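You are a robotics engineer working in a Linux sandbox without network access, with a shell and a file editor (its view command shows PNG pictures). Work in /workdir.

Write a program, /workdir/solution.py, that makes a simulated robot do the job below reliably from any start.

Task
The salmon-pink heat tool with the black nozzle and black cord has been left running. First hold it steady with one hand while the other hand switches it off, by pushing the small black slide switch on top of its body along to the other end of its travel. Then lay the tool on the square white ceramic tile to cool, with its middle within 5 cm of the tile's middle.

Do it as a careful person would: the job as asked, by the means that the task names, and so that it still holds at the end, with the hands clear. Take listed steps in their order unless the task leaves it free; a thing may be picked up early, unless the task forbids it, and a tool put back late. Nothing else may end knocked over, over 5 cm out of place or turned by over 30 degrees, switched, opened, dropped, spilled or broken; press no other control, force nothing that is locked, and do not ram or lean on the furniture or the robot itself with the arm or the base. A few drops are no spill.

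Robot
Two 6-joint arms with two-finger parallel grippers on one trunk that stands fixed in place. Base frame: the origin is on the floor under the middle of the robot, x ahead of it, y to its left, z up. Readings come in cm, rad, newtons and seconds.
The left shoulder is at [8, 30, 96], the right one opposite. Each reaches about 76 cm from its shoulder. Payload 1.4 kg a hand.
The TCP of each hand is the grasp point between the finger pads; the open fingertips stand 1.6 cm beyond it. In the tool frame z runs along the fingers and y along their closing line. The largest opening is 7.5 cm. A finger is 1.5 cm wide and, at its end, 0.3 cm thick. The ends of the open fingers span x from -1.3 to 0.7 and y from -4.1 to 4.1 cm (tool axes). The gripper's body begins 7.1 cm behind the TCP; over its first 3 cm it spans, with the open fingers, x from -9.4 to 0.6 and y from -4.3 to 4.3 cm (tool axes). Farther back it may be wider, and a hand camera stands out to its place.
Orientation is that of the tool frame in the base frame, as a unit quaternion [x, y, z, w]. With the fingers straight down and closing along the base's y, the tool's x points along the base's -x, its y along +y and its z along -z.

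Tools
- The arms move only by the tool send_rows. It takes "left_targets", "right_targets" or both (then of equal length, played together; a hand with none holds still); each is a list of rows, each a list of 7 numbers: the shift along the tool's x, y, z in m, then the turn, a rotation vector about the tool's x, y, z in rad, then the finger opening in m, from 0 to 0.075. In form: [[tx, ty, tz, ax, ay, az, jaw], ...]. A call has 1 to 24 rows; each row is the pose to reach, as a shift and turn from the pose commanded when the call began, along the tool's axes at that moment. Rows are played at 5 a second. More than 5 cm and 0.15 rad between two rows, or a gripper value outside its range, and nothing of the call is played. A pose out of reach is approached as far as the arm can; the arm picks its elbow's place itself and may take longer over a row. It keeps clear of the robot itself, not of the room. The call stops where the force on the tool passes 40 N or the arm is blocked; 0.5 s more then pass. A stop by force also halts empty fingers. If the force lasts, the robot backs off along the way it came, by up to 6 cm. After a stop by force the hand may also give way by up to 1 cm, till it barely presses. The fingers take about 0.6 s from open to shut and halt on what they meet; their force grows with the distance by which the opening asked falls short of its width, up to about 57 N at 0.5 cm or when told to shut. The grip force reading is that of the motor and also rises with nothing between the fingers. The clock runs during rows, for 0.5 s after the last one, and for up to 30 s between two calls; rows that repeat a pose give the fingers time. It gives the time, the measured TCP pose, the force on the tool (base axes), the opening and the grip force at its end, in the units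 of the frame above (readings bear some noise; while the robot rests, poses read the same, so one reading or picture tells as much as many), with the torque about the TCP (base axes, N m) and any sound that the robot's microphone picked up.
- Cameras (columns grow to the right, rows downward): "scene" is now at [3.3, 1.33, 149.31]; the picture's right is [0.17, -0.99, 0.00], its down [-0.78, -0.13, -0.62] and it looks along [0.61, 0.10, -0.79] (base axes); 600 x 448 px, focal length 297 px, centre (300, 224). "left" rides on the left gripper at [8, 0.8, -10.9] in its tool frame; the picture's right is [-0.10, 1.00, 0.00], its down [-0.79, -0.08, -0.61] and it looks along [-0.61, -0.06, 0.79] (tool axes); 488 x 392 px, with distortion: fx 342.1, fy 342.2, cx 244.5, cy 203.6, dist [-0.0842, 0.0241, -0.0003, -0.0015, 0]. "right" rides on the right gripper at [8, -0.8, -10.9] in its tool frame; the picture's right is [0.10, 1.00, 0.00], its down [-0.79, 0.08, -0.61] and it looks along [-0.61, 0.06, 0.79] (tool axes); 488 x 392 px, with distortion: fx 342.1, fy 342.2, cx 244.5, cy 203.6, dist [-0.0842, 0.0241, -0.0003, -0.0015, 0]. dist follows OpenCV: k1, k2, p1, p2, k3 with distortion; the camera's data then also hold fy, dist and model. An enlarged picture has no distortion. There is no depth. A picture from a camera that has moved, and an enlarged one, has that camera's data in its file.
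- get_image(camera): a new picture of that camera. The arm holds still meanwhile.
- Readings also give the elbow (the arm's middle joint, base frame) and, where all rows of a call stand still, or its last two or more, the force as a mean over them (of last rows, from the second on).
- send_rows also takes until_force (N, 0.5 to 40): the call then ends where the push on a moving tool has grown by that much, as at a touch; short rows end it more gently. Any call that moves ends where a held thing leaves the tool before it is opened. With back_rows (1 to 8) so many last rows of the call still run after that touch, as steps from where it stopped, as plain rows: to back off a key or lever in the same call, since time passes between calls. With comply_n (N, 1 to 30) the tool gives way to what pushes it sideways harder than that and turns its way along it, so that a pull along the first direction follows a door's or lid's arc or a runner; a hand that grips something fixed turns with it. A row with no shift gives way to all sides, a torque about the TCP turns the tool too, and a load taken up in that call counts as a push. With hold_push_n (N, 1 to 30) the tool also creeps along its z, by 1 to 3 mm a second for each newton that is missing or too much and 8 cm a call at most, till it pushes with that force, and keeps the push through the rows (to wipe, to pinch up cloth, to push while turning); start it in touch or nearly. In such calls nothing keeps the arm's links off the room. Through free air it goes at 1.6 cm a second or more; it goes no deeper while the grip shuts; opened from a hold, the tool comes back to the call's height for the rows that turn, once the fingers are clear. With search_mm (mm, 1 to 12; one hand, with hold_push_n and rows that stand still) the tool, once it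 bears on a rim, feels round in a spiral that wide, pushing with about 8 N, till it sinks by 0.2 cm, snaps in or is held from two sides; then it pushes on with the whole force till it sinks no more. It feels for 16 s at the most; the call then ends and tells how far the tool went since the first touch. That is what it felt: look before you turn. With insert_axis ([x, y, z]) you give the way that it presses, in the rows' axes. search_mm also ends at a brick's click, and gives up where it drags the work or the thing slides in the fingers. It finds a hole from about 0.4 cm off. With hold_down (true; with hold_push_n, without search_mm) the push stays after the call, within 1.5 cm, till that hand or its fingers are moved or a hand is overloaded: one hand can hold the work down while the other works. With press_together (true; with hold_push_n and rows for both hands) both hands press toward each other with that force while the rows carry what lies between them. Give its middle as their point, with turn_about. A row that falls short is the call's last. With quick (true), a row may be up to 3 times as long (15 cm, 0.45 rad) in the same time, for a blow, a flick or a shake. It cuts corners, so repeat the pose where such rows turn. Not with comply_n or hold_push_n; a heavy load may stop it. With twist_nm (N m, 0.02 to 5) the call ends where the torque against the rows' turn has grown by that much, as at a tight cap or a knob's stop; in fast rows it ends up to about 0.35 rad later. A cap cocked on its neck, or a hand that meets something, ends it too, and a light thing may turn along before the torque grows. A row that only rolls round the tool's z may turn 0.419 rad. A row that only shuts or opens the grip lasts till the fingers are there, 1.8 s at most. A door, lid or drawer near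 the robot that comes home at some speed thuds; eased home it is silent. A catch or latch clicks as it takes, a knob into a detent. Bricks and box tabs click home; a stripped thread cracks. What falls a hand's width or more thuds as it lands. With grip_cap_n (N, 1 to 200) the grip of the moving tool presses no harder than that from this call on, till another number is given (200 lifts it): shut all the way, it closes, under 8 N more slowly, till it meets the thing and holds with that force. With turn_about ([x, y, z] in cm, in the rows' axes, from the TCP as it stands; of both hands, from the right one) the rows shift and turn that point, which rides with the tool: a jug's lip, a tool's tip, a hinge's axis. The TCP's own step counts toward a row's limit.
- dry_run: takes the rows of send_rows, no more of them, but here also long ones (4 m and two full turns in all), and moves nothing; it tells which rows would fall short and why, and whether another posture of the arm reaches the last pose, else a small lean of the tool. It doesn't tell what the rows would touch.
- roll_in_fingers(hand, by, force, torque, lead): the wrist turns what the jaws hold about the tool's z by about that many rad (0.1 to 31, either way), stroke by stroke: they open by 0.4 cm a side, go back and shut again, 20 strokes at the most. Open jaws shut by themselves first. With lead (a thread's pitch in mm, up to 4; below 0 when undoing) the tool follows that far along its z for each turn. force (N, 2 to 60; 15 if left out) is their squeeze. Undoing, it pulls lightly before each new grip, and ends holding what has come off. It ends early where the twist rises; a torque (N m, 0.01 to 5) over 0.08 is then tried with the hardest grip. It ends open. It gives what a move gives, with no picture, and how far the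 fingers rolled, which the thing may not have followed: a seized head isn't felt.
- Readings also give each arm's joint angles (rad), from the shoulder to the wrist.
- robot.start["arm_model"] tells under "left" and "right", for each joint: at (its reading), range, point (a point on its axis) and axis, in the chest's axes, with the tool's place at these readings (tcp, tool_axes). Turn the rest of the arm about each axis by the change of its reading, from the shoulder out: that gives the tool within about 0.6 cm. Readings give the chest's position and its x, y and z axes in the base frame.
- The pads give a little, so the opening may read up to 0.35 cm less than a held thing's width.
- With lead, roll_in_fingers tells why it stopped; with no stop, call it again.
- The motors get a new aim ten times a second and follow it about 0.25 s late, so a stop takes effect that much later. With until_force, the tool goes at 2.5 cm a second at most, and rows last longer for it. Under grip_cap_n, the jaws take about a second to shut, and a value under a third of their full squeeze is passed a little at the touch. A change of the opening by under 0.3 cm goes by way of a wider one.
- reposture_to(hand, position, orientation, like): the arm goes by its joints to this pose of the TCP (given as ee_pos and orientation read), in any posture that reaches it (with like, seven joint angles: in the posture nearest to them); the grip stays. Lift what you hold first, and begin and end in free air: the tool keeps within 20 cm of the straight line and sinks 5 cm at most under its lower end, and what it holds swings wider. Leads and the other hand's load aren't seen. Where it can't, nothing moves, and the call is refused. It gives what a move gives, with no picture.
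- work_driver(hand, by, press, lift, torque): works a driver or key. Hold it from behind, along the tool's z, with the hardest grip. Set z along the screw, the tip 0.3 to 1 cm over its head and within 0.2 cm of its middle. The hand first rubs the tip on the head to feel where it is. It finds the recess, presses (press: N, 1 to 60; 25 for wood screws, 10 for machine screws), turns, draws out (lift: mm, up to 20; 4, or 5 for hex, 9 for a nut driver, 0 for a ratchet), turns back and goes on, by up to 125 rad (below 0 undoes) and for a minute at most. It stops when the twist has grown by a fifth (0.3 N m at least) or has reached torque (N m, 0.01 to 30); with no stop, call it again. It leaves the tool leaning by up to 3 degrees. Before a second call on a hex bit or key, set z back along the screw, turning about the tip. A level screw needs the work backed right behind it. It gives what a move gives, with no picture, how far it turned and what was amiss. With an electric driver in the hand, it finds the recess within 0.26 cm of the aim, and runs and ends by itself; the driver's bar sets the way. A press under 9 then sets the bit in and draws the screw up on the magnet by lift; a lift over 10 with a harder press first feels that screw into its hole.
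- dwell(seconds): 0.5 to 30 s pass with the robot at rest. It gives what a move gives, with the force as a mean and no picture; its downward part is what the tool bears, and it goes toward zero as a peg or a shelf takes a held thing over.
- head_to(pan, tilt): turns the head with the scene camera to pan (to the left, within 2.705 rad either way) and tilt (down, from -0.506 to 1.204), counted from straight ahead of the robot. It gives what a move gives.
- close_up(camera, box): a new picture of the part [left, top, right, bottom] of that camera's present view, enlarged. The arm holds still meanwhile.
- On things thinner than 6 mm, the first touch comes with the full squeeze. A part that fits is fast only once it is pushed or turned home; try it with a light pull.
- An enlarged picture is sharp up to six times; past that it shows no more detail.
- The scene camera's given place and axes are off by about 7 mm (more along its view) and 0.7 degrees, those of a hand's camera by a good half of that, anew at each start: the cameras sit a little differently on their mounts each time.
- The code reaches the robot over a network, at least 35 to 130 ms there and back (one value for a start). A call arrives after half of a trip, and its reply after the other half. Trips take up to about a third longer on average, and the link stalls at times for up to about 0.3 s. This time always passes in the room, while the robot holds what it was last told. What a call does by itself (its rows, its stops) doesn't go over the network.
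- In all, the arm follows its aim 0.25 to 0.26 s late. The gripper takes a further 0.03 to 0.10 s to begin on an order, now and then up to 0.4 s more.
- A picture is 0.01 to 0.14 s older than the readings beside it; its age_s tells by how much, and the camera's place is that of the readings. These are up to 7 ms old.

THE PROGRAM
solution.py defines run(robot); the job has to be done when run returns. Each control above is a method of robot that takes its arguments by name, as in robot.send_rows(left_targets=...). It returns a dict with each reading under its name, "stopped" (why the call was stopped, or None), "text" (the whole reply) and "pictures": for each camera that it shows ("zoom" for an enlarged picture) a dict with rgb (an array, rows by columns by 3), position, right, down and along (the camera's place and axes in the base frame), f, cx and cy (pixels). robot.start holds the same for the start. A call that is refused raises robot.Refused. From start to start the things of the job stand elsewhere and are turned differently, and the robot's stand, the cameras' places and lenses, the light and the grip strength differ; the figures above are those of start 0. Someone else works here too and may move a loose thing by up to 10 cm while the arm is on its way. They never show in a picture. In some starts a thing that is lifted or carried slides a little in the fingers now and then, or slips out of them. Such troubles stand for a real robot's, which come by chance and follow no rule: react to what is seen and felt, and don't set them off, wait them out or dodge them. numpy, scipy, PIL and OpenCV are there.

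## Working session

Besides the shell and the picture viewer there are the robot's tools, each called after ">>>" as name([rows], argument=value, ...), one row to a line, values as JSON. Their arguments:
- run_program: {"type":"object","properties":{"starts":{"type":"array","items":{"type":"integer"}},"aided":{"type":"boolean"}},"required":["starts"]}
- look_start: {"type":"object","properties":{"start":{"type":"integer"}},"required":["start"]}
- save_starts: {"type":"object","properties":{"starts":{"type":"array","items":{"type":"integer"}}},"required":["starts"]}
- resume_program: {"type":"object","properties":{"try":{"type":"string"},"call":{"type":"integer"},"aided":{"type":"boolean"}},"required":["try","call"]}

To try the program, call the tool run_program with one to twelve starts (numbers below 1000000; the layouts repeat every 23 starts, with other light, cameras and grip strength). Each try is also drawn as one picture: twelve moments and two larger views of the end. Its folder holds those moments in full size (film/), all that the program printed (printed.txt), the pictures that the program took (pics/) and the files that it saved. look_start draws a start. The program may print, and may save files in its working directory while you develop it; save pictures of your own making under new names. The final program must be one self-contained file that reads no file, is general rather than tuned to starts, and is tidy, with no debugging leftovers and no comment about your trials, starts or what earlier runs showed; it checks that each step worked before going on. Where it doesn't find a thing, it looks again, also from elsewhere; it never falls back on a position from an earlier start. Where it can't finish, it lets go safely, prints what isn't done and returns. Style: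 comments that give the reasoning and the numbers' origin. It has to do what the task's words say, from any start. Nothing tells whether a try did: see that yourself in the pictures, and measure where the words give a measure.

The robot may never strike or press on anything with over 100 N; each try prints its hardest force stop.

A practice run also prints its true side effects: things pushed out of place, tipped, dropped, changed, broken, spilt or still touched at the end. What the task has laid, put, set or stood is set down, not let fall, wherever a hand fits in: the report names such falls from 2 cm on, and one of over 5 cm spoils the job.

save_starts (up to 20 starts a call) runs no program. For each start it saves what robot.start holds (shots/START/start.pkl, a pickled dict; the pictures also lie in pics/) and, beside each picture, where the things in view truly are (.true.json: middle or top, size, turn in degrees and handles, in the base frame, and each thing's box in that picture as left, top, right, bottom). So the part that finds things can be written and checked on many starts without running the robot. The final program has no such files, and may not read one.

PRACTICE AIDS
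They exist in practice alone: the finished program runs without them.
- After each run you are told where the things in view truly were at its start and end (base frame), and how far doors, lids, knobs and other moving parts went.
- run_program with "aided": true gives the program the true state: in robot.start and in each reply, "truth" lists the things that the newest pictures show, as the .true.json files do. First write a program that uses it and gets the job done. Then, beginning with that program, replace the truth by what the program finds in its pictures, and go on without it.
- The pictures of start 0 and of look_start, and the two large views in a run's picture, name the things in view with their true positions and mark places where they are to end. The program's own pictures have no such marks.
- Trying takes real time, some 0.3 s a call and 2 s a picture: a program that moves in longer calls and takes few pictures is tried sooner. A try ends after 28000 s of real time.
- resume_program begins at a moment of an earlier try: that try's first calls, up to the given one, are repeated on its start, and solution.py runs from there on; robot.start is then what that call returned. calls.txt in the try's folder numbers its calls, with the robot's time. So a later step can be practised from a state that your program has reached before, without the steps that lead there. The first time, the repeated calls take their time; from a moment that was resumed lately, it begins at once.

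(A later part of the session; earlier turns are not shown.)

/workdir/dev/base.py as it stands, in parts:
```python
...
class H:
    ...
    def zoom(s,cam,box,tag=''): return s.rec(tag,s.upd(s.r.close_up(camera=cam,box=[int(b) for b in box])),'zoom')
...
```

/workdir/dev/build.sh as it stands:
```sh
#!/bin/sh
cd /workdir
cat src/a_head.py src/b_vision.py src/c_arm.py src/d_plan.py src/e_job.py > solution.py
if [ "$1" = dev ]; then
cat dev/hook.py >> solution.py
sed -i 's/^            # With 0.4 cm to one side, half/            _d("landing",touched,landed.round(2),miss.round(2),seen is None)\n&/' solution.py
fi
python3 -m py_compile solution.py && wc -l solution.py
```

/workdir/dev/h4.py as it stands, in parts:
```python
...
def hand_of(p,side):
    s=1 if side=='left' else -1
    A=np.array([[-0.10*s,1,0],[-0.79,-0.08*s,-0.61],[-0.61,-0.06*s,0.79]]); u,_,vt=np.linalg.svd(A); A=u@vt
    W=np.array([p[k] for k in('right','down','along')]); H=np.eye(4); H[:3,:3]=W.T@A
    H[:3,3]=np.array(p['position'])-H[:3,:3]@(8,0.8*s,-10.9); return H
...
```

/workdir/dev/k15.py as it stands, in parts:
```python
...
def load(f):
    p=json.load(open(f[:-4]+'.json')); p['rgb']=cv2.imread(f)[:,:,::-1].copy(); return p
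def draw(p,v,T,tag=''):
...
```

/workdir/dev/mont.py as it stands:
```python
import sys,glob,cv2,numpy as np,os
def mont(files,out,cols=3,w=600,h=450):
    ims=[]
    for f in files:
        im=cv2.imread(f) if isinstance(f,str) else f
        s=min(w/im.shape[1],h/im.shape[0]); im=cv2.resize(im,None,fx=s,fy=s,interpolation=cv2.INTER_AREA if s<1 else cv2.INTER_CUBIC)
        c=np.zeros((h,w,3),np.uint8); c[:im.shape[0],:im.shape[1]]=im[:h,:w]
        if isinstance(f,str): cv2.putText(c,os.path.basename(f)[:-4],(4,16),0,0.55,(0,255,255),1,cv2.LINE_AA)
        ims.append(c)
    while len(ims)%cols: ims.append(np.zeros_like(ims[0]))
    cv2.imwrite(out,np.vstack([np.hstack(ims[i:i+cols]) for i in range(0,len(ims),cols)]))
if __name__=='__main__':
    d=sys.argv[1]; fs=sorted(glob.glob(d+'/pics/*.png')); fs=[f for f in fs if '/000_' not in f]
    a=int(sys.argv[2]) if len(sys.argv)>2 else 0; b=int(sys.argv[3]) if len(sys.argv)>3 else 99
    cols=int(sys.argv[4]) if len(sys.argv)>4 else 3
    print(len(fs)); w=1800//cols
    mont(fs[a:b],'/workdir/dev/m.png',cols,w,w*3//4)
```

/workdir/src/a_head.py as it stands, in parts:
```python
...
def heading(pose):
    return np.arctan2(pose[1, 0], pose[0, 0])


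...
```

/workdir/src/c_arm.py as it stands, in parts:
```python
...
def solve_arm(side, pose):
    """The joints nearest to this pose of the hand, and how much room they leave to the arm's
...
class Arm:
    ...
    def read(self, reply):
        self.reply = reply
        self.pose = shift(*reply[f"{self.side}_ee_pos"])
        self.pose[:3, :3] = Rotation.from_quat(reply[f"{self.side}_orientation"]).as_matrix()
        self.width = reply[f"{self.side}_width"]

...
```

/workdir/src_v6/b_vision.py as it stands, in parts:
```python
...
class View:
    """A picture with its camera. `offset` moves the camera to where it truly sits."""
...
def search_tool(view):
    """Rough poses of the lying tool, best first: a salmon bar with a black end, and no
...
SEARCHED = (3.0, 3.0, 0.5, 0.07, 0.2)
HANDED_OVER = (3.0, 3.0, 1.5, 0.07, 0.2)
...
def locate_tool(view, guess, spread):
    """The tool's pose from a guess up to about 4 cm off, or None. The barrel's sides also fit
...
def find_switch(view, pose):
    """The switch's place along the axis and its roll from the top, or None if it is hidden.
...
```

View /workdir/runs/021_start7008/film.png

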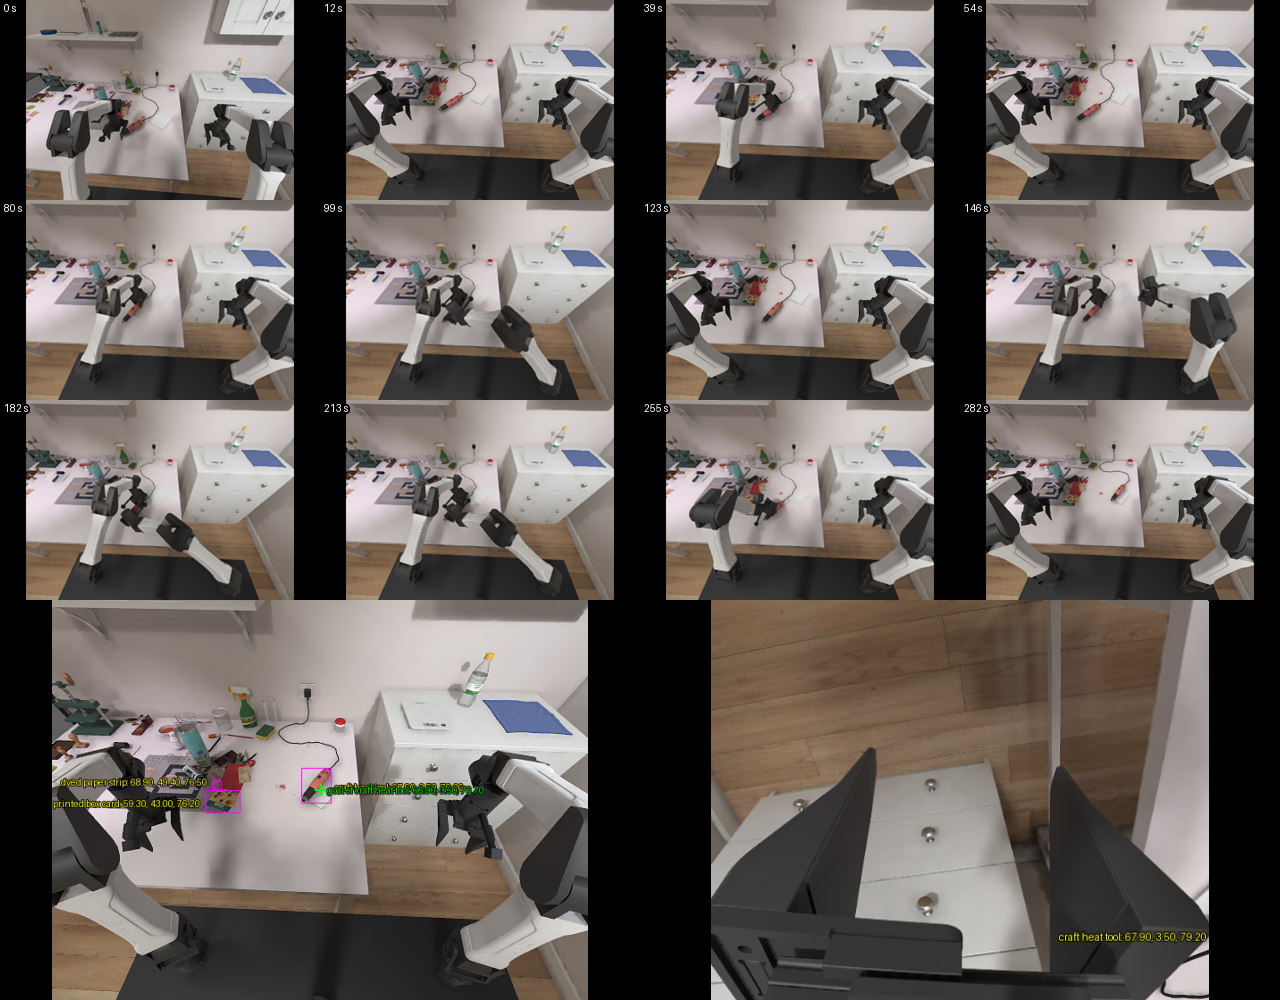

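View /workdir/runs/021_start8004/film.png

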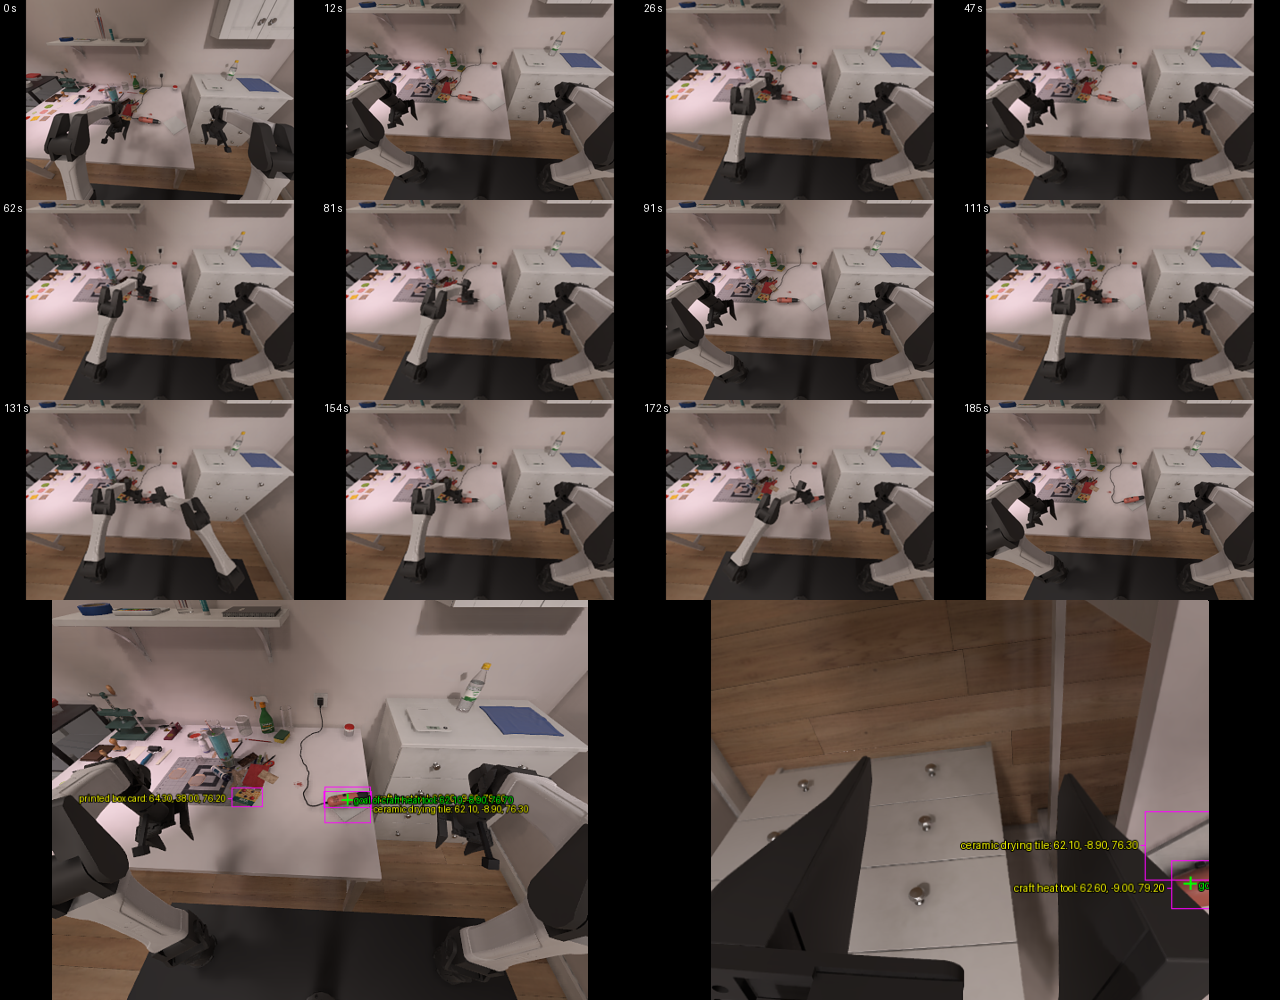

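>>> run_program(starts=[9020,11000,12017,13017])

```text
start 9020: the program ran to its end; ended at 101 s after 71 calls; force stops 0; side effects: none; picture: runs/022_start9020/film.png
truly, at the start (base frame, cm): craft heat tool middle [51.8, 17.1, 78.4], turned -160.0 degrees; drying tile top [44.9, -6.8, 76.7], turned -16.0 degrees; printed box card middle [54.3, 33.0, 76.2], turned -108.0 degrees; pale paper offcut middle [58.2, 28.8, 76.0], its own corners [[58.2, 30.7, 76.0], [57.3, 27.6, 76.0], [58.3, 27.2, 76.0], [58.9, 29.8, 76.0]], 100% lying open; kraft paper offcut middle [59.0, 29.0, 76.0], its own corners [[58.4, 30.8, 76.0], [57.9, 27.5, 76.0], [59.8, 27.1, 76.0], [60.1, 30.6, 76.0]], 100% lying open; white paper sliver middle [59.4, 31.1, 76.2], its own corners [[58.7, 31.5, 76.3], [58.4, 31.2, 76.3], [60.2, 30.5, 76.2], [60.3, 31.0, 76.2]], 100% lying open; kraft paper offcut middle [59.4, 32.5, 76.2], its own corners [[58.5, 33.3, 76.2], [58.7, 32.5, 76.2], [60.2, 31.1, 76.2], [60.2, 32.9, 76.2]], 100% lying open; ceramic drying tile middle [44.9, -6.8, 76.3], turned -16.0 degrees; dyed paper strip middle [63.9, 39.4, 76.5], its own corners [[60.6, 37.4, 76.7], [61.6, 35.9, 76.9], [67.3, 41.5, 76.2], [67.3, 41.5, 76.2]], 100% lying open; red painted card middle [67.7, 31.7, 77.0], turned -4.0 degrees; wide paper strip middle [66.8, 40.2, 76.2], its own corners [[58.6, 43.1, 76.2], [58.1, 40.0, 76.2], [75.3, 37.4, 76.2], [75.2, 40.4, 76.2]], 100% lying open; dyed paper sheet middle [69.4, 27.3, 77.0], its own corners [[63.9, 28.5, 76.5], [65.5, 23.4, 76.5], [75.0, 26.2, 77.6], [73.2, 31.1, 77.5]], 100% lying open; dyed paper strip middle [67.3, 41.6, 76.3], its own corners [[69.0, 44.9, 76.2], [64.2, 39.3, 76.5], [65.4, 38.1, 76.5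], [70.4, 44.0, 76.2]], 100% lying open; dyed paper strip middle [69.6, 42.0, 76.2], its own corners [[71.7, 46.1, 76.2], [66.1, 38.9, 76.2], [67.6, 37.8, 76.2], [73.0, 45.2, 76.2]], 100% lying open; glue bottle middle [66.6, 48.5, 78.1], turned 143.0 degrees; grey craft mat middle [65.0, 55.0, 76.1], turned -90.0 degrees
truly, at the end (base frame, cm): craft heat tool middle [44.5, -6.1, 79.2], turned -92.0 degrees; heat tool switch middle [44.4, -7.9, 81.9], slid to 0.0 (shut 0.0, open 0.9); drying tile top [44.9, -6.8, 76.7], turned -16.0 degrees; printed box card middle [54.3, 33.0, 76.2], turned -108.0 degrees; ceramic drying tile middle [44.9, -6.8, 76.3], turned -16.0 degrees; dyed paper strip middle [63.9, 39.4, 76.5], its own corners [[60.6, 37.4, 76.7], [61.6, 35.9, 76.9], [67.3, 41.5, 76.2], [67.3, 41.5, 76.2]], 100% lying open; dyed paper strip middle [65.9, 42.1, 76.3], its own corners [[60.6, 40.4, 76.2], [61.2, 39.2, 76.3], [71.1, 43.5, 76.4], [70.7, 45.1, 76.3]], 100% lying open; glue bottle middle [66.6, 48.5, 78.1], turned 143.0 degrees; wide paper strip middle [66.8, 40.2, 76.2], its own corners [[58.6, 43.1, 76.2], [58.1, 40.0, 76.2], [75.3, 37.4, 76.2], [75.2, 40.4, 76.2]], 100% lying open; grey craft mat middle [65.0, 55.0, 76.1], turned -90.0 degrees; dyed paper strip middle [67.3, 41.6, 76.3], its own corners [[69.0, 44.9, 76.2], [64.2, 39.3, 76.5], [65.4, 38.1, 76.5], [70.4, 44.0, 76.2]], 100% lying open; bread tile middle [63.8, 60.8, 76.2], turned -91.0 degrees; red painted card middle [67.7, 31.7, 77.0], turned -4.0 degrees; dyed paper strip middle [69.6, 42.0, 76.2], its own corners [[71.7, 46.1, 76.2], [66.1, 38.9, 76.2], [67.6, 37.8, 76.2], [73.0, 45.2, 76.2]], 100% lying open; bent metal straw middle [75.3, 49.3, 91.3], turned -70.0 degrees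; inner tile top flap middle [67.4, 60.8, 76.5], turned to 34.1 degrees (shut 180.0, open 0.0)
truly, parts that move: heat tool switch slides from 0 (shut) to 9 (open) mm: 9 at the start, -0 to 9 on the way, 0 at the end; inner tile right flap turns from 180 (shut) to 0 (open) degrees: 28.1 at the start, 28.1 to 28.1 on the way, 28.1 at the end; inner tile top flap turns from 180 (shut) to 0 (open) degrees: 34.1 at the start, 34.1 to 34.1 on the way, 34.1 at the end
The right hand takes the tool.
The tool is switched off.
Done: the heat tool is off and lies on the tile.

start 11000: the program ran to its end; ended at 120 s after 84 calls; force stops 0; side effects: none; picture: runs/022_start11000/film.png
truly, at the start (base frame, cm): craft heat tool middle [65.7, 14.0, 78.5], turned 122.0 degrees; drying tile top [67.6, -9.2, 76.7], turned -147.0 degrees; printed box card middle [59.3, 38.0, 76.2], turned -108.0 degrees; pale paper offcut middle [63.2, 33.8, 76.0], its own corners [[63.2, 35.7, 76.0], [62.3, 32.6, 76.0], [63.3, 32.2, 76.0], [63.9, 34.8, 76.0]], 100% lying open; kraft paper offcut middle [64.0, 34.0, 76.0], its own corners [[63.4, 35.8, 76.0], [62.9, 32.5, 76.0], [64.8, 32.1, 76.0], [65.1, 35.6, 76.0]], 100% lying open; white paper sliver middle [64.4, 36.1, 76.2], its own corners [[63.7, 36.5, 76.3], [63.4, 36.2, 76.3], [65.2, 35.5, 76.2], [65.3, 36.0, 76.2]], 100% lying open; kraft paper offcut middle [64.4, 37.5, 76.2], its own corners [[63.5, 38.3, 76.2], [63.7, 37.5, 76.2], [65.2, 36.1, 76.2], [65.2, 37.9, 76.2]], 100% lying open; red painted card middle [72.7, 36.7, 77.0], turned -4.0 degrees; dyed paper sheet middle [74.4, 32.3, 77.0], its own corners [[68.9, 33.5, 76.5], [70.5, 28.4, 76.5], [80.0, 31.2, 77.6], [78.2, 36.1, 77.5]],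 100% lying open; ceramic drying tile middle [67.6, -9.2, 76.3], turned -147.0 degrees; glue bottle middle [71.6, 53.5, 78.1], turned 143.0 degrees; red tape runner middle [81.9, 32.0, 76.6], turned -90.0 degrees; grey craft mat middle [70.0, 60.0, 76.1], turned -90.0 degrees
truly, at the end (base frame, cm): craft heat tool middle [68.2, -9.2, 79.4], turned 162.0 degrees; heat tool switch middle [66.5, -8.1, 82.1], slid to 0.0 (shut 0.0, open 0.9); drying tile top [67.6, -9.2, 76.7], turned -147.0 degrees; printed box card middle [59.3, 38.0, 76.2], turned -108.0 degrees; dyed paper strip middle [68.9, 44.4, 76.5], its own corners [[65.6, 42.4, 76.7], [66.6, 40.9, 76.9], [72.3, 46.5, 76.2], [72.3, 46.5, 76.2]], 100% lying open; dyed paper strip middle [70.9, 47.1, 76.3], its own corners [[65.6, 45.4, 76.2], [66.2, 44.2, 76.3], [76.1, 48.5, 76.4], [75.7, 50.1, 76.3]], 100% lying open
truly, parts that move: heat tool switch slides from 0 (shut) to 9 (open) mm: 9 at the start, -0 to 9 on the way, 0 at the end
The left hand takes the tool.
The tool is switched off.
Done: the heat tool is off and lies on the tile.

start 12017: the program ran to its end; ended at 172 s after 117 calls; force stops 0; side effects: none; picture: runs/022_start12017/film.png
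truly, at the start (base frame, cm): craft heat tool middle [62.0, 10.3, 78.5], turned 131.0 degrees; drying tile top [58.0, -12.9, 76.7], turned -112.0 degrees; printed box card middle [59.3, 33.0, 76.2], turned -108.0 degrees; pale paper offcut middle [63.2, 28.8, 76.0], its own corners [[63.2, 30.7, 76.0], [62.3, 27.6, 76.0], [63.3, 27.2, 76.0], [63.9, 29.8, 76.0]], 100% lying open; kraft paper offcut middle [64.0, 29.0, 76.0], its own corners [[63.4, 30.8, 76.0], [62.9, 27.5, 76.0], [64.8, 27.1, 76.0], [65.1, 30.6, 76.0]], 100% lying open; white paper sliver middle [64.4, 31.1, 76.2], its own corners [[63.7, 31.5, 76.3], [63.4, 31.2, 76.3], [65.2, 30.5, 76.2], [65.3, 31.0, 76.2]], 100% lying open; ceramic drying tile middle [58.0, -12.9, 76.3], turned -112.0 degrees; kraft paper offcut middle [64.4, 32.5, 76.2], its own corners [[63.5, 33.3, 76.2], [63.7, 32.5, 76.2], [65.2, 31.1, 76.2], [65.2, 32.9, 76.2]], 100% lying open; red painted card middle [72.7, 31.7, 77.0], turned -4.0 degrees; dyed paper strip middle [70.9, 42.1, 76.3], its own corners [[65.6, 40.4, 76.2], [66.2, 39.2, 76.3], [76.1, 43.5, 76.4], [75.7, 45.1, 76.3]], 100% lying open; wide paper strip middle [71.8, 40.2, 76.2], its own corners [[63.6, 43.1, 76.2], [63.1, 40.0, 76.2], [80.3, 37.4, 76.2], [80.2, 40.4, 76.2]], 100% lying open; dyed paper sheet middle [74.4, 27.3, 77.0], its own corners [[68.9, 28.5, 76.5], [70.5, 23.4, 76.5], [80.0, 26.2, 77.6], [78.2, 31.1, 77.5]], 100% lying open; dyed paper strip middle [72.3, 41.6, 76.3], its own corners [[74.0, 44.9, 76.2], [69.2, 39.3, 76.5], [70.4, 38.1, 76.5], [75.4, 44.0, 76.2]], 100% lying open; dyed paper strip middle [74.6, 42.0, 76.2], its own corners [[76.7, 46.1, 76.2], [71.1, 38.9, 76.2], [72.6, 37.8, 76.2], [78.0, 45.2, 76.2]], 100% lying open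; grey craft mat middle [70.0, 55.0, 76.1], turned -90.0 degrees; bent metal straw middle [80.3, 49.3, 91.3], turned -70.0 degrees
truly, at the end (base frame, cm): craft heat tool middle [58.2, -12.3, 79.2], turned -121.0 degrees; heat tool switch middle [57.3, -13.9, 81.9], slid to 0.0 (shut 0.0, open 0.9); drying tile top [58.0, -12.9, 76.7], turned -113.0 degrees; printed box card middle [59.3, 33.0, 76.2], turned -108.0 degrees; ceramic drying tile middle [58.0, -12.9, 76.3], turned -113.0 degrees; dyed paper strip middle [68.9, 39.4, 76.5], its own corners [[65.6, 37.4, 76.7], [66.6, 35.9, 76.9], [72.3, 41.5, 76.2], [72.3, 41.5, 76.2]], 100% lying open; dyed paper strip middle [70.9, 42.1, 76.3], its own corners [[65.6, 40.4, 76.2], [66.2, 39.2, 76.3], [76.1, 43.5, 76.4], [75.7, 45.1, 76.3]], 100% lying open
truly, parts that move: heat tool switch slides from 0 (shut) to 9 (open) mm: 9 at the start, -0 to 9 on the way, 0 at the end; inner tile right flap turns from 180 (shut) to 0 (open) degrees: 28.1 at the start, 28.1 to 28.1 on the way, 28.1 at the end
The left hand takes the tool.
The tool is switched off.
Setback: the left arm stopped: stopped in row 7 (left hand): the held thing left the tool; the commanded pose is now the measured one.
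The right hand takes the tool.
Setback: the fingers are 1.08 cm apart, not on the barrel.
The right hand takes the tool.
Done: the heat tool is off and lies on the tile.

start 13017: the program ran to its end; ended at 154 s after 110 calls; force stops 0; side effects: none; picture: runs/022_start13017/film.png
truly, at the start (base frame, cm): craft heat tool middle [64.5, 14.5, 78.5], turned 141.0 degrees; drying tile top [48.2, -9.8, 76.7], turned 169.0 degrees; printed box card middle [59.3, 38.0, 76.2], turned -108.0 degrees; ceramic drying tile middle [48.2, -9.8, 76.3], turned 169.0 degrees; pale paper offcut middle [63.2, 33.8, 76.0], its own corners [[63.2, 35.7, 76.0], [62.3, 32.6, 76.0], [63.3, 32.2, 76.0], [63.9, 34.8, 76.0]], 100% lying open; kraft paper offcut middle [64.0, 34.0, 76.0], its own corners [[63.4, 35.8, 76.0], [62.9, 32.5, 76.0], [64.8, 32.1, 76.0], [65.1, 35.6, 76.0]], 100% lying open; white paper sliver middle [64.4, 36.1, 76.2], its own corners [[63.7, 36.5, 76.3], [63.4, 36.2, 76.3], [65.2, 35.5, 76.2], [65.3, 36.0, 76.2]], 100% lying open; kraft paper offcut middle [64.4, 37.5, 76.2], its own corners [[63.5, 38.3, 76.2], [63.7, 37.5, 76.2], [65.2, 36.1, 76.2], [65.2, 37.9, 76.2]], 100% lying open; red painted card middle [72.7, 36.7, 77.0], turned -4.0 degrees; dyed paper sheet middle [74.4, 32.3, 77.0], its own corners [[68.9, 33.5, 76.5], [70.5, 28.4, 76.5], [80.0, 31.2, 77.6], [78.2, 36.1, 77.5]], 100% lying open; glue bottle middle [71.6, 53.5, 78.1], turned 143.0 degrees; red tape runner middle [81.9, 32.0, 76.6], turned -90.0 degrees; grey craft mat middle [70.0, 60.0, 76.1], turned -90.0 degrees
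truly, at the end (base frame, cm): craft heat tool middle [49.3, -9.5, 79.2], turned -96.0 degrees; heat tool switch middle [49.2, -11.3, 81.9], slid to 0.0 (shut 0.0, open 0.9); drying tile top [48.2, -9.8, 76.7], turned 169.0 degrees; printed box card middle [59.3, 38.0, 76.2], turned -108.0 degrees; ceramic drying tile middle [48.2, -9.8, 76.3], turned 169.0 degrees; dyed paper strip middle [68.9, 44.4, 76.5], its own corners [[65.6, 42.4, 76.7], [66.6, 40.9, 76.9], [72.3, 46.5, 76.2], [72.3, 46.5, 76.2]], 100% lying open; dyed paper strip middle [70.9, 47.1, 76.3], its own corners [[65.6, 45.4, 76.2], [66.2, 44.2, 76.3], [76.1, 48.5, 76.4], [75.7, 50.1, 76.3]], 100% lying open
truly, parts that move: heat tool switch slides from 0 (shut) to 9 (open) mm: 9 at the start, -0 to 9 on the way, 0 at the end
The left hand takes the tool.
The tool is switched off.
The right hand takes the tool.
Done: the heat tool is off and lies on the tile.
```

```bash
cd /workdir/dev && python3 - <<'EOF'
import glob,cv2
from mont import mont
ims=[]
for d in sorted(glob.glob('../runs/02[012]_start*')):
    f=sorted(glob.glob(d+'/pics/*zoom.png'))[-2]; im=cv2.imread(f)
    cv2.putText(im,d.split('start')[1],(8,30),0,1,(0,0,0),2); ims.append(im)
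mont(ims,'m.png',4,480,360)
EOF
```

```text
(no output)
```

View /workdir/dev/m.png

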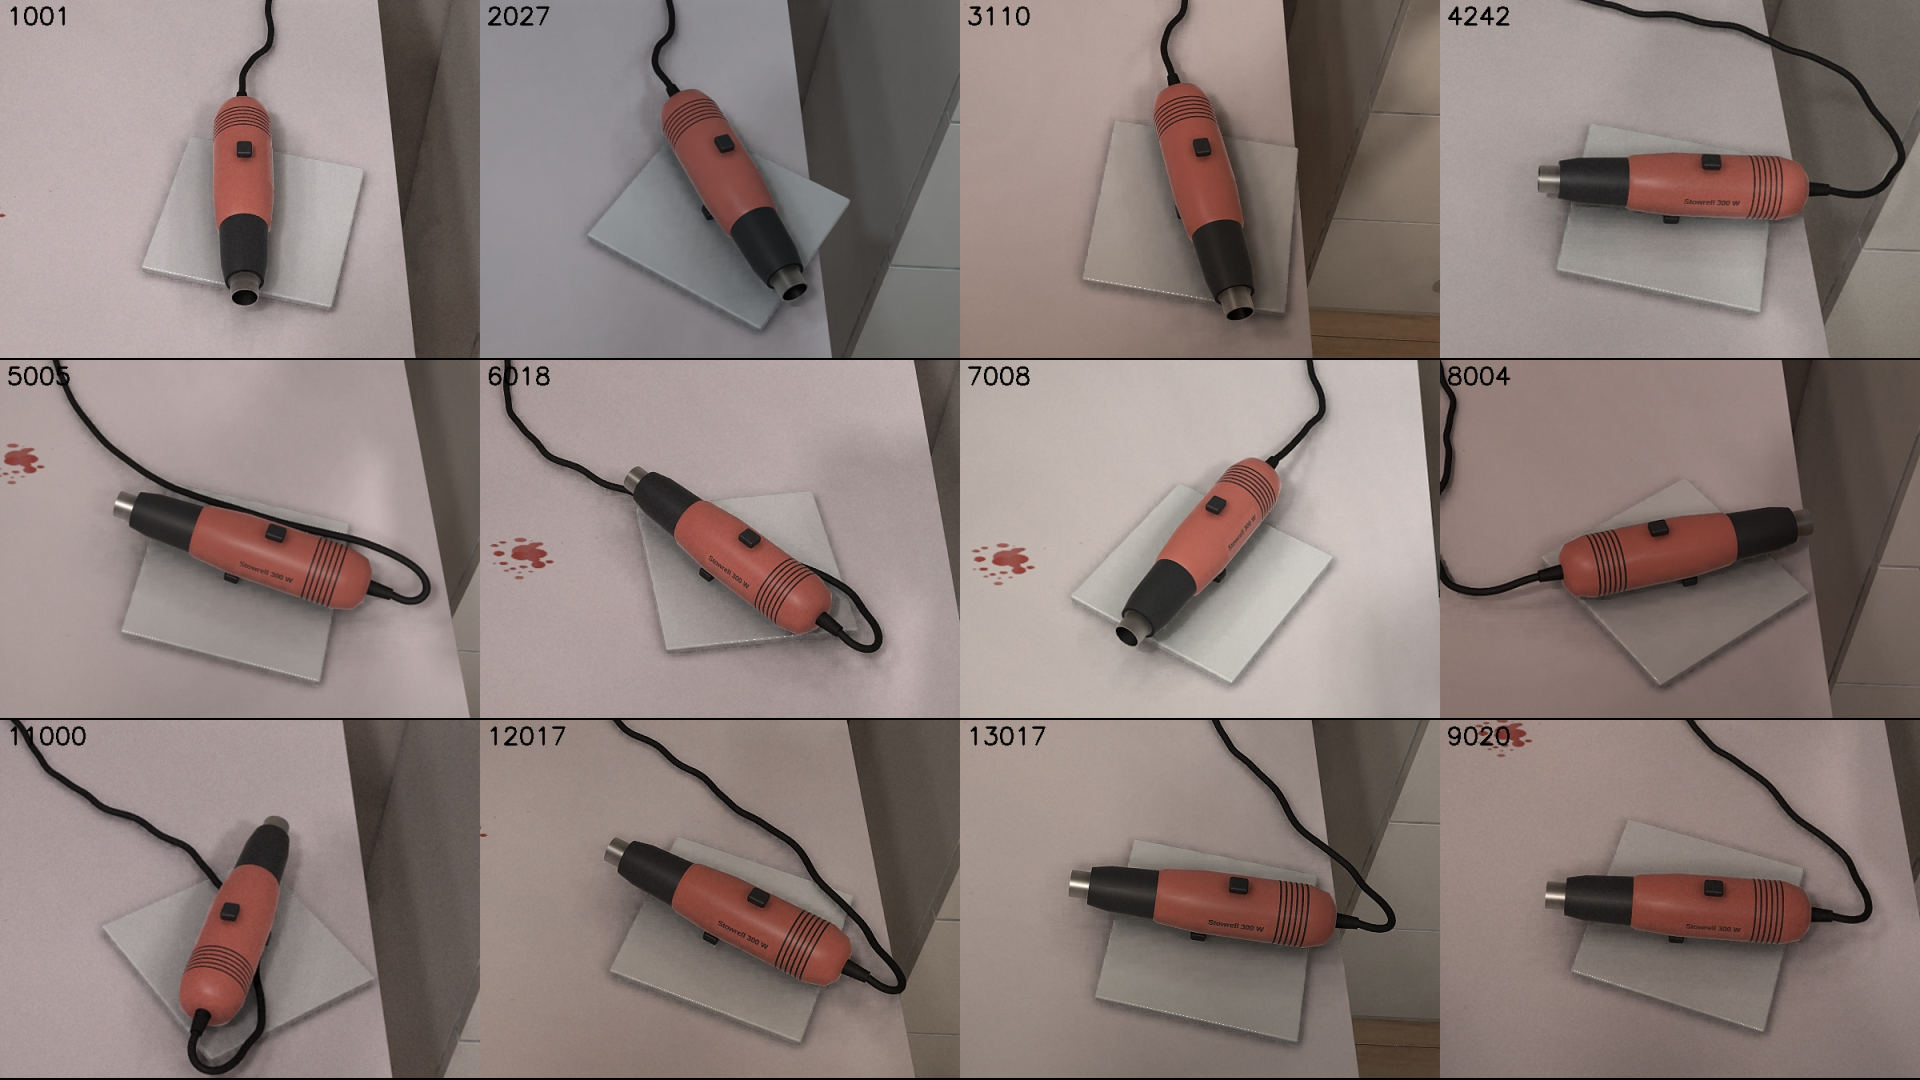

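```bash
cd /workdir && cp solution.py final_v6.py && cat dev/tp.py && dev/build.sh dev
```

```text
import sys,glob,pickle,json,time
t0=time.time()
exec(''.join(open('../src/'+f).read() for f in('a_head.py','b_vision.py','c_arm.py','d_plan.py')))
def thing(tr,name):
    for t in tr or []:
        if t['name']==name: return t
def TT(t): return lying(*t['centre'],np.radians(t['yaw']))
def fp(P): return 'stay' if P is None else f"({P[0,3]:.0f},{P[1,3]:.0f},{np.degrees(heading(P)):.0f})"
def fg(g):
    R=g[:3,:3]; roll=np.degrees(np.arctan(R[2,1]/R[1,1])); end='C' if g[0,0]>0 else 'N'
    return f"[{end} x{g[0,3]:.0f} l{np.degrees(np.arcsin(-R[0,2]*np.sign(g[0,0]))):.0f} r{roll:.0f}]"
def fq(q):
    b=np.arctan2(q[1,2],q[0,2]); l=np.arccos(-q[2,2]); r=turn(y=l)@turn(z=-b)@q@DOWN
    return f"<b{np.degrees(b):.0f} l{np.degrees(l):.0f} s{np.degrees(heading(r)):.0f}>"
LAY=[]
for i in range(23):
    th=json.load(open(f'../shots/{i}/pics/000_scene.true.json'))['things']; k=thing(th,'drying tile')
    LAY.append((TT(thing(th,'craft heat tool')),lying(*k['top'],np.radians(k['yaw']))))
import copy
P0=Planner()
def world_balls(side,pose,opening):
    j=solve_arm(side,pose)[0]; pose=hand_pose(side,j)
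    F=pose@shift(*WRIST)@invert(turn(x=j[4])@turn(z=j[5])@DOWN)
    hb=hand_balls(opening).copy(); hb[hb[:,3]==5.5,3]=4.5
    return np.vstack([placed([pose],hb)[0],placed([F],np.array([(4,0,0,3.6),(7.5,0,0,3.6),(0,0,7.4,4.5),(0,0,12,4.5)]))[0]])
def sweep(T,side,G,Q):
    o=OTHER[side]; H=world_balls(side,T@G,4.8)
    st=[gaps(world_balls(o,T@s,0)[None],H)[0] for s in push_stations(Q)]
    def raised(pose): return solve_arm(o,pose)[0]-(0,max(TABLE_Z+17-pose[2,3],0)/45,0,0,0,0)
    E=T@looking(Q,FAR_LOOK); stops=[raised(PARK[o]),raised(E),solve_arm(o,E)[0]]
    tr=[min(gaps(world_balls(o,hand_pose(o,a+t*(b-a)),0)[None],H)[0] for t in np.linspace(0,1,30)) for a,b in zip(stops,stops[1:])]
    return min(st),min(tr)
def chain(T,K):
    out=fp(T)+' tile'+fp(K); running=True; log=[]; p=copy.deepcopy(P0)
    for n in range(4):
        p.update(T,K,running)
        try: side,g=p.choose_grasp()
        except Setback: return out+' FAIL',None
        G=p.grasps[g]
        out+=f" | {side[0]}{fg(G)} s{strain(side,[T],[G])[0,0]:.1f}"
        N,sw=p.choose_place(side,g)
        if sw:
            T=T if N is None else N
            cs,fit=list(p.pushing(OTHER[side],[T]))[g]; q=fit[cs.argmin()]; Q=p.pushes[q]
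            out+=f" W{fp(N)} {fq(Q)} gap{2.5-p.pair_costs[g,q]/3.75:.1f}/%.1f/%.1f"%sweep(T,side,G,Q)+f" s{cs.min()-p.pair_costs[g,q]-p.push_costs[q]:.1f} c{p.push_costs[q]:.1f}"
            log.append((T,side,g,q))
            running=False; p.update(T,K,running); N,sw=p.choose_place(side,g)
        T=T if N is None else N
        out+=f" ->{fp(N)} s{strain(side,[T],[G])[0,0]:.1f} cord{cord_cost(T,p.first):.1f}"
        if distance(T,K)<2.5: return out+f' off{distance(T,K):.0f}',log
    return out+' LOOP',None
if __name__=='__main__':
    print(len(P0.grasps),len(P0.pushes),np.isfinite(P0.pair_costs).any(1).sum(),time.time()-t0)
    for i,(T,K) in enumerate(LAY):
        if sys.argv[1:] and str(i) not in sys.argv[1:]: continue
        t0=time.time(); o,l=chain(T,K); print(i,o,round(time.time()-t0,1),flush=True)
1399 solution.py
```

>>> run_program(starts=[7008], aided=true)

```text
start 7008: the program ran to its end; ended at 189 s after 135 calls; force stops 0; side effects: none; picture: runs/023_start7008/film.png
truly, at the start (base frame, cm): craft heat tool middle [56.1, 25.0, 78.4], turned -45.0 degrees; heat tool switch middle [56.7, 24.4, 81.2], slid to 0.9 (shut 0.0, open 0.9); drying tile top [66.9, 3.5, 76.7], turned 149.0 degrees; printed box card middle [59.3, 43.0, 76.2], turned -108.0 degrees; pale paper offcut middle [63.2, 38.8, 76.0], its own corners [[63.2, 40.7, 76.0], [62.3, 37.6, 76.0], [63.3, 37.2, 76.0], [63.9, 39.8, 76.0]], 100% lying open; kraft paper offcut middle [64.0, 39.0, 76.0], its own corners [[63.4, 40.8, 76.0], [62.9, 37.5, 76.0], [64.8, 37.1, 76.0], [65.1, 40.6, 76.0]], 100% lying open; red painted card middle [72.7, 41.7, 77.0], turned -4.0 degrees; dyed paper sheet middle [74.4, 37.3, 77.0], its own corners [[68.9,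 38.5, 76.5], [70.5, 33.4, 76.5], [80.0, 36.2, 77.6], [78.2, 41.1, 77.5]], 100% lying open; paper triangle middle [65.3, 56.6, 76.2], its own corners [[64.5, 57.0, 76.2], [64.9, 55.3, 76.2], [64.9, 55.3, 76.2], [66.4, 57.5, 76.2]], 100% lying open; wide paper strip middle [71.8, 50.2, 76.2], its own corners [[63.6, 53.1, 76.2], [63.1, 50.0, 76.2], [80.3, 47.4, 76.2], [80.2, 50.4, 76.2]], 100% lying open; ceramic drying tile middle [66.9, 3.5, 76.3], turned 149.0 degrees; red tape runner middle [81.9, 37.0, 76.6], turned -90.0 degrees
truly, at the end (base frame, cm): craft heat tool middle [67.8, 4.0, 79.2], turned -28.0 degrees; heat tool switch middle [69.4, 3.1, 81.9], slid to 0.0 (shut 0.0, open 0.9); drying tile top [66.9, 3.5, 76.7], turned 149.0 degrees; printed box card middle [59.3, 43.0, 76.2], turned -108.0 degrees; dyed paper strip middle [68.9, 49.4, 76.5], its own corners [[65.6, 47.4, 76.7], [66.6, 45.9, 76.9], [72.3, 51.5, 76.2], [72.3, 51.5, 76.2]], 100% lying open
truly, parts that move: heat tool switch slides from 0 (shut) to 9 (open) mm: 9 at the start, -0 to 9 on the way, 0 at the end
The left hand takes the tool.
The left hand takes the tool.
The tool is switched off.
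The left hand takes the tool.
Done: the heat tool is off and lies on the tile.
```

```bash
cd /workdir/dev && ./show.sh ../runs/023_start7008 | sed -n 10,26p; cat > k17.py <<'EOF'
import sys
sys.argv=['x','../src']
exec(open('k15.py').read().split("ims=[]")[0])
exec(''.join(open('../src/'+f).read() for f in('c_arm.py','d_plan.py')))
from h4 import hand_of
d='../runs/021_start7008/pics/'
v=View(load(d+'095_zoom.png')); G=locate_tool(v,search_tool(View(load(d+'094_scene.png')))[0],SEARCHED); print('head',G[:3,3].round(1),np.degrees(heading(G)).round())
ims=[]
for n in('076','115','118','127','144','161'):
    p=load(d+n+'_right.png'); v=View(p); T=locate_tool(v,G,HANDED_OVER); H=hand_of(p,'right')
    print(n,None if T is None else (T[:3,3].round(1),round(np.degrees(heading(T))),round(np.degrees(np.arcsin(T[2,0]))),find_switch(v,T)),'hand',H[:3,3].round(1),solve_arm('right',H)[0].round(2),solve_arm('right',H)[1].round(1))
    ims.append(draw(p,v,T)[:900,132:1332])
mont(ims,'m.png',3,640,480)
EOF
python3 k17.py; sed -n 60,68p ../runs/021_start7008/calls.txt
```

```text
52s find_switch (1.04, -3)
52s survey ok (47.8,24.8,78.4 y-44 t0)
52s choose_grasp left[N x6 l20 r-20]
62s locate_tool (48.0,24.6,78.6 y-46 t2) mm0.011
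68s take ok (47.9,24.6,78.6 y-46 t0)
68s choose_place ('None', True)
76s choose_push <b60 l60 s-75>
83s locate_tool (46.9,26.9,81.0 y-44 t-1) mm0.004
85s locate_tool (46.4,27.2,80.8 y-44 t-2) mm0.005
85s find_switch (1.48, 1)
92s landing True [-0.93  0.43  2.14] [ 0.21 -0.43  0.  ] False
107s landing True [-0.88  0.29  2.19] [ 0.16 -0.29  0.  ] False
107s land_fingertips (46.4,26.9,80.6 y-44 t0) tip[-0.88  0.29  2.19]
117s 85 send_rows None ['heard: click']
133s switch_off ok (47.9,24.6,78.6 y-46 t0)
133s choose_place ('None', False)
145s locate_tool (48.4,24.6,78.1 y-43 t-0) mm0.011
head [47.7 23.3 78. ] -31.0
076 (array([47.4, 24. , 81. ]), -31, 1, (1.0400000000000003, 0.08865000014830401)) hand [42.1 16.5 89.5] [ 1.04  0.69  1.39 -0.05 -0.2   1.65] 5.2
115 (array([47.1, 23.7, 81.2]), -32, 1, (1.0400000000000003, 0.08211677658028446)) hand [41.4 16.  87.9] [ 1.06  0.71  1.59 -0.43 -0.26  1.67] 4.9
118 (array([46.7, 23.7, 81. ]), -33, 1, (1.0400000000000003, 0.10088920418777728)) hand [43.6 21.7 87.9] [ 1.08  0.9   1.22 -0.24 -0.28  1.66] 4.9
127 (array([46.4, 23.4, 80.8]), -32, 1, (0.8800000000000002, 0.09122567104291035)) hand [44.9 24.5 83.9] [ 1.09  1.11  1.01 -0.27 -0.3   1.65] 5.1
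144 (array([46.4, 23.4, 80.8]), -33, 2, (1.0000000000000002, 0.09178874689787186)) hand [44.8 24.7 83.8] [ 1.09  1.12  1.   -0.27 -0.31  1.65] 5.1
161 (array([46.7, 23.5, 80.6]), -33, 3, (1.12, 0.05840798106671578)) hand [44.6 24.  84.1] [ 1.09  1.09  1.06 -0.29 -0.31  1.65] 5.1
60 96.7 s send_rows
61 97.9 s send_rows
62 98.0 s get_image
63 99.4 s send_rows
64 100.8 s send_rows
65 102.1 s send_rows
66 105.9 s send_rows
67 109.7 s send_rows
68 110.5 s send_rows
```

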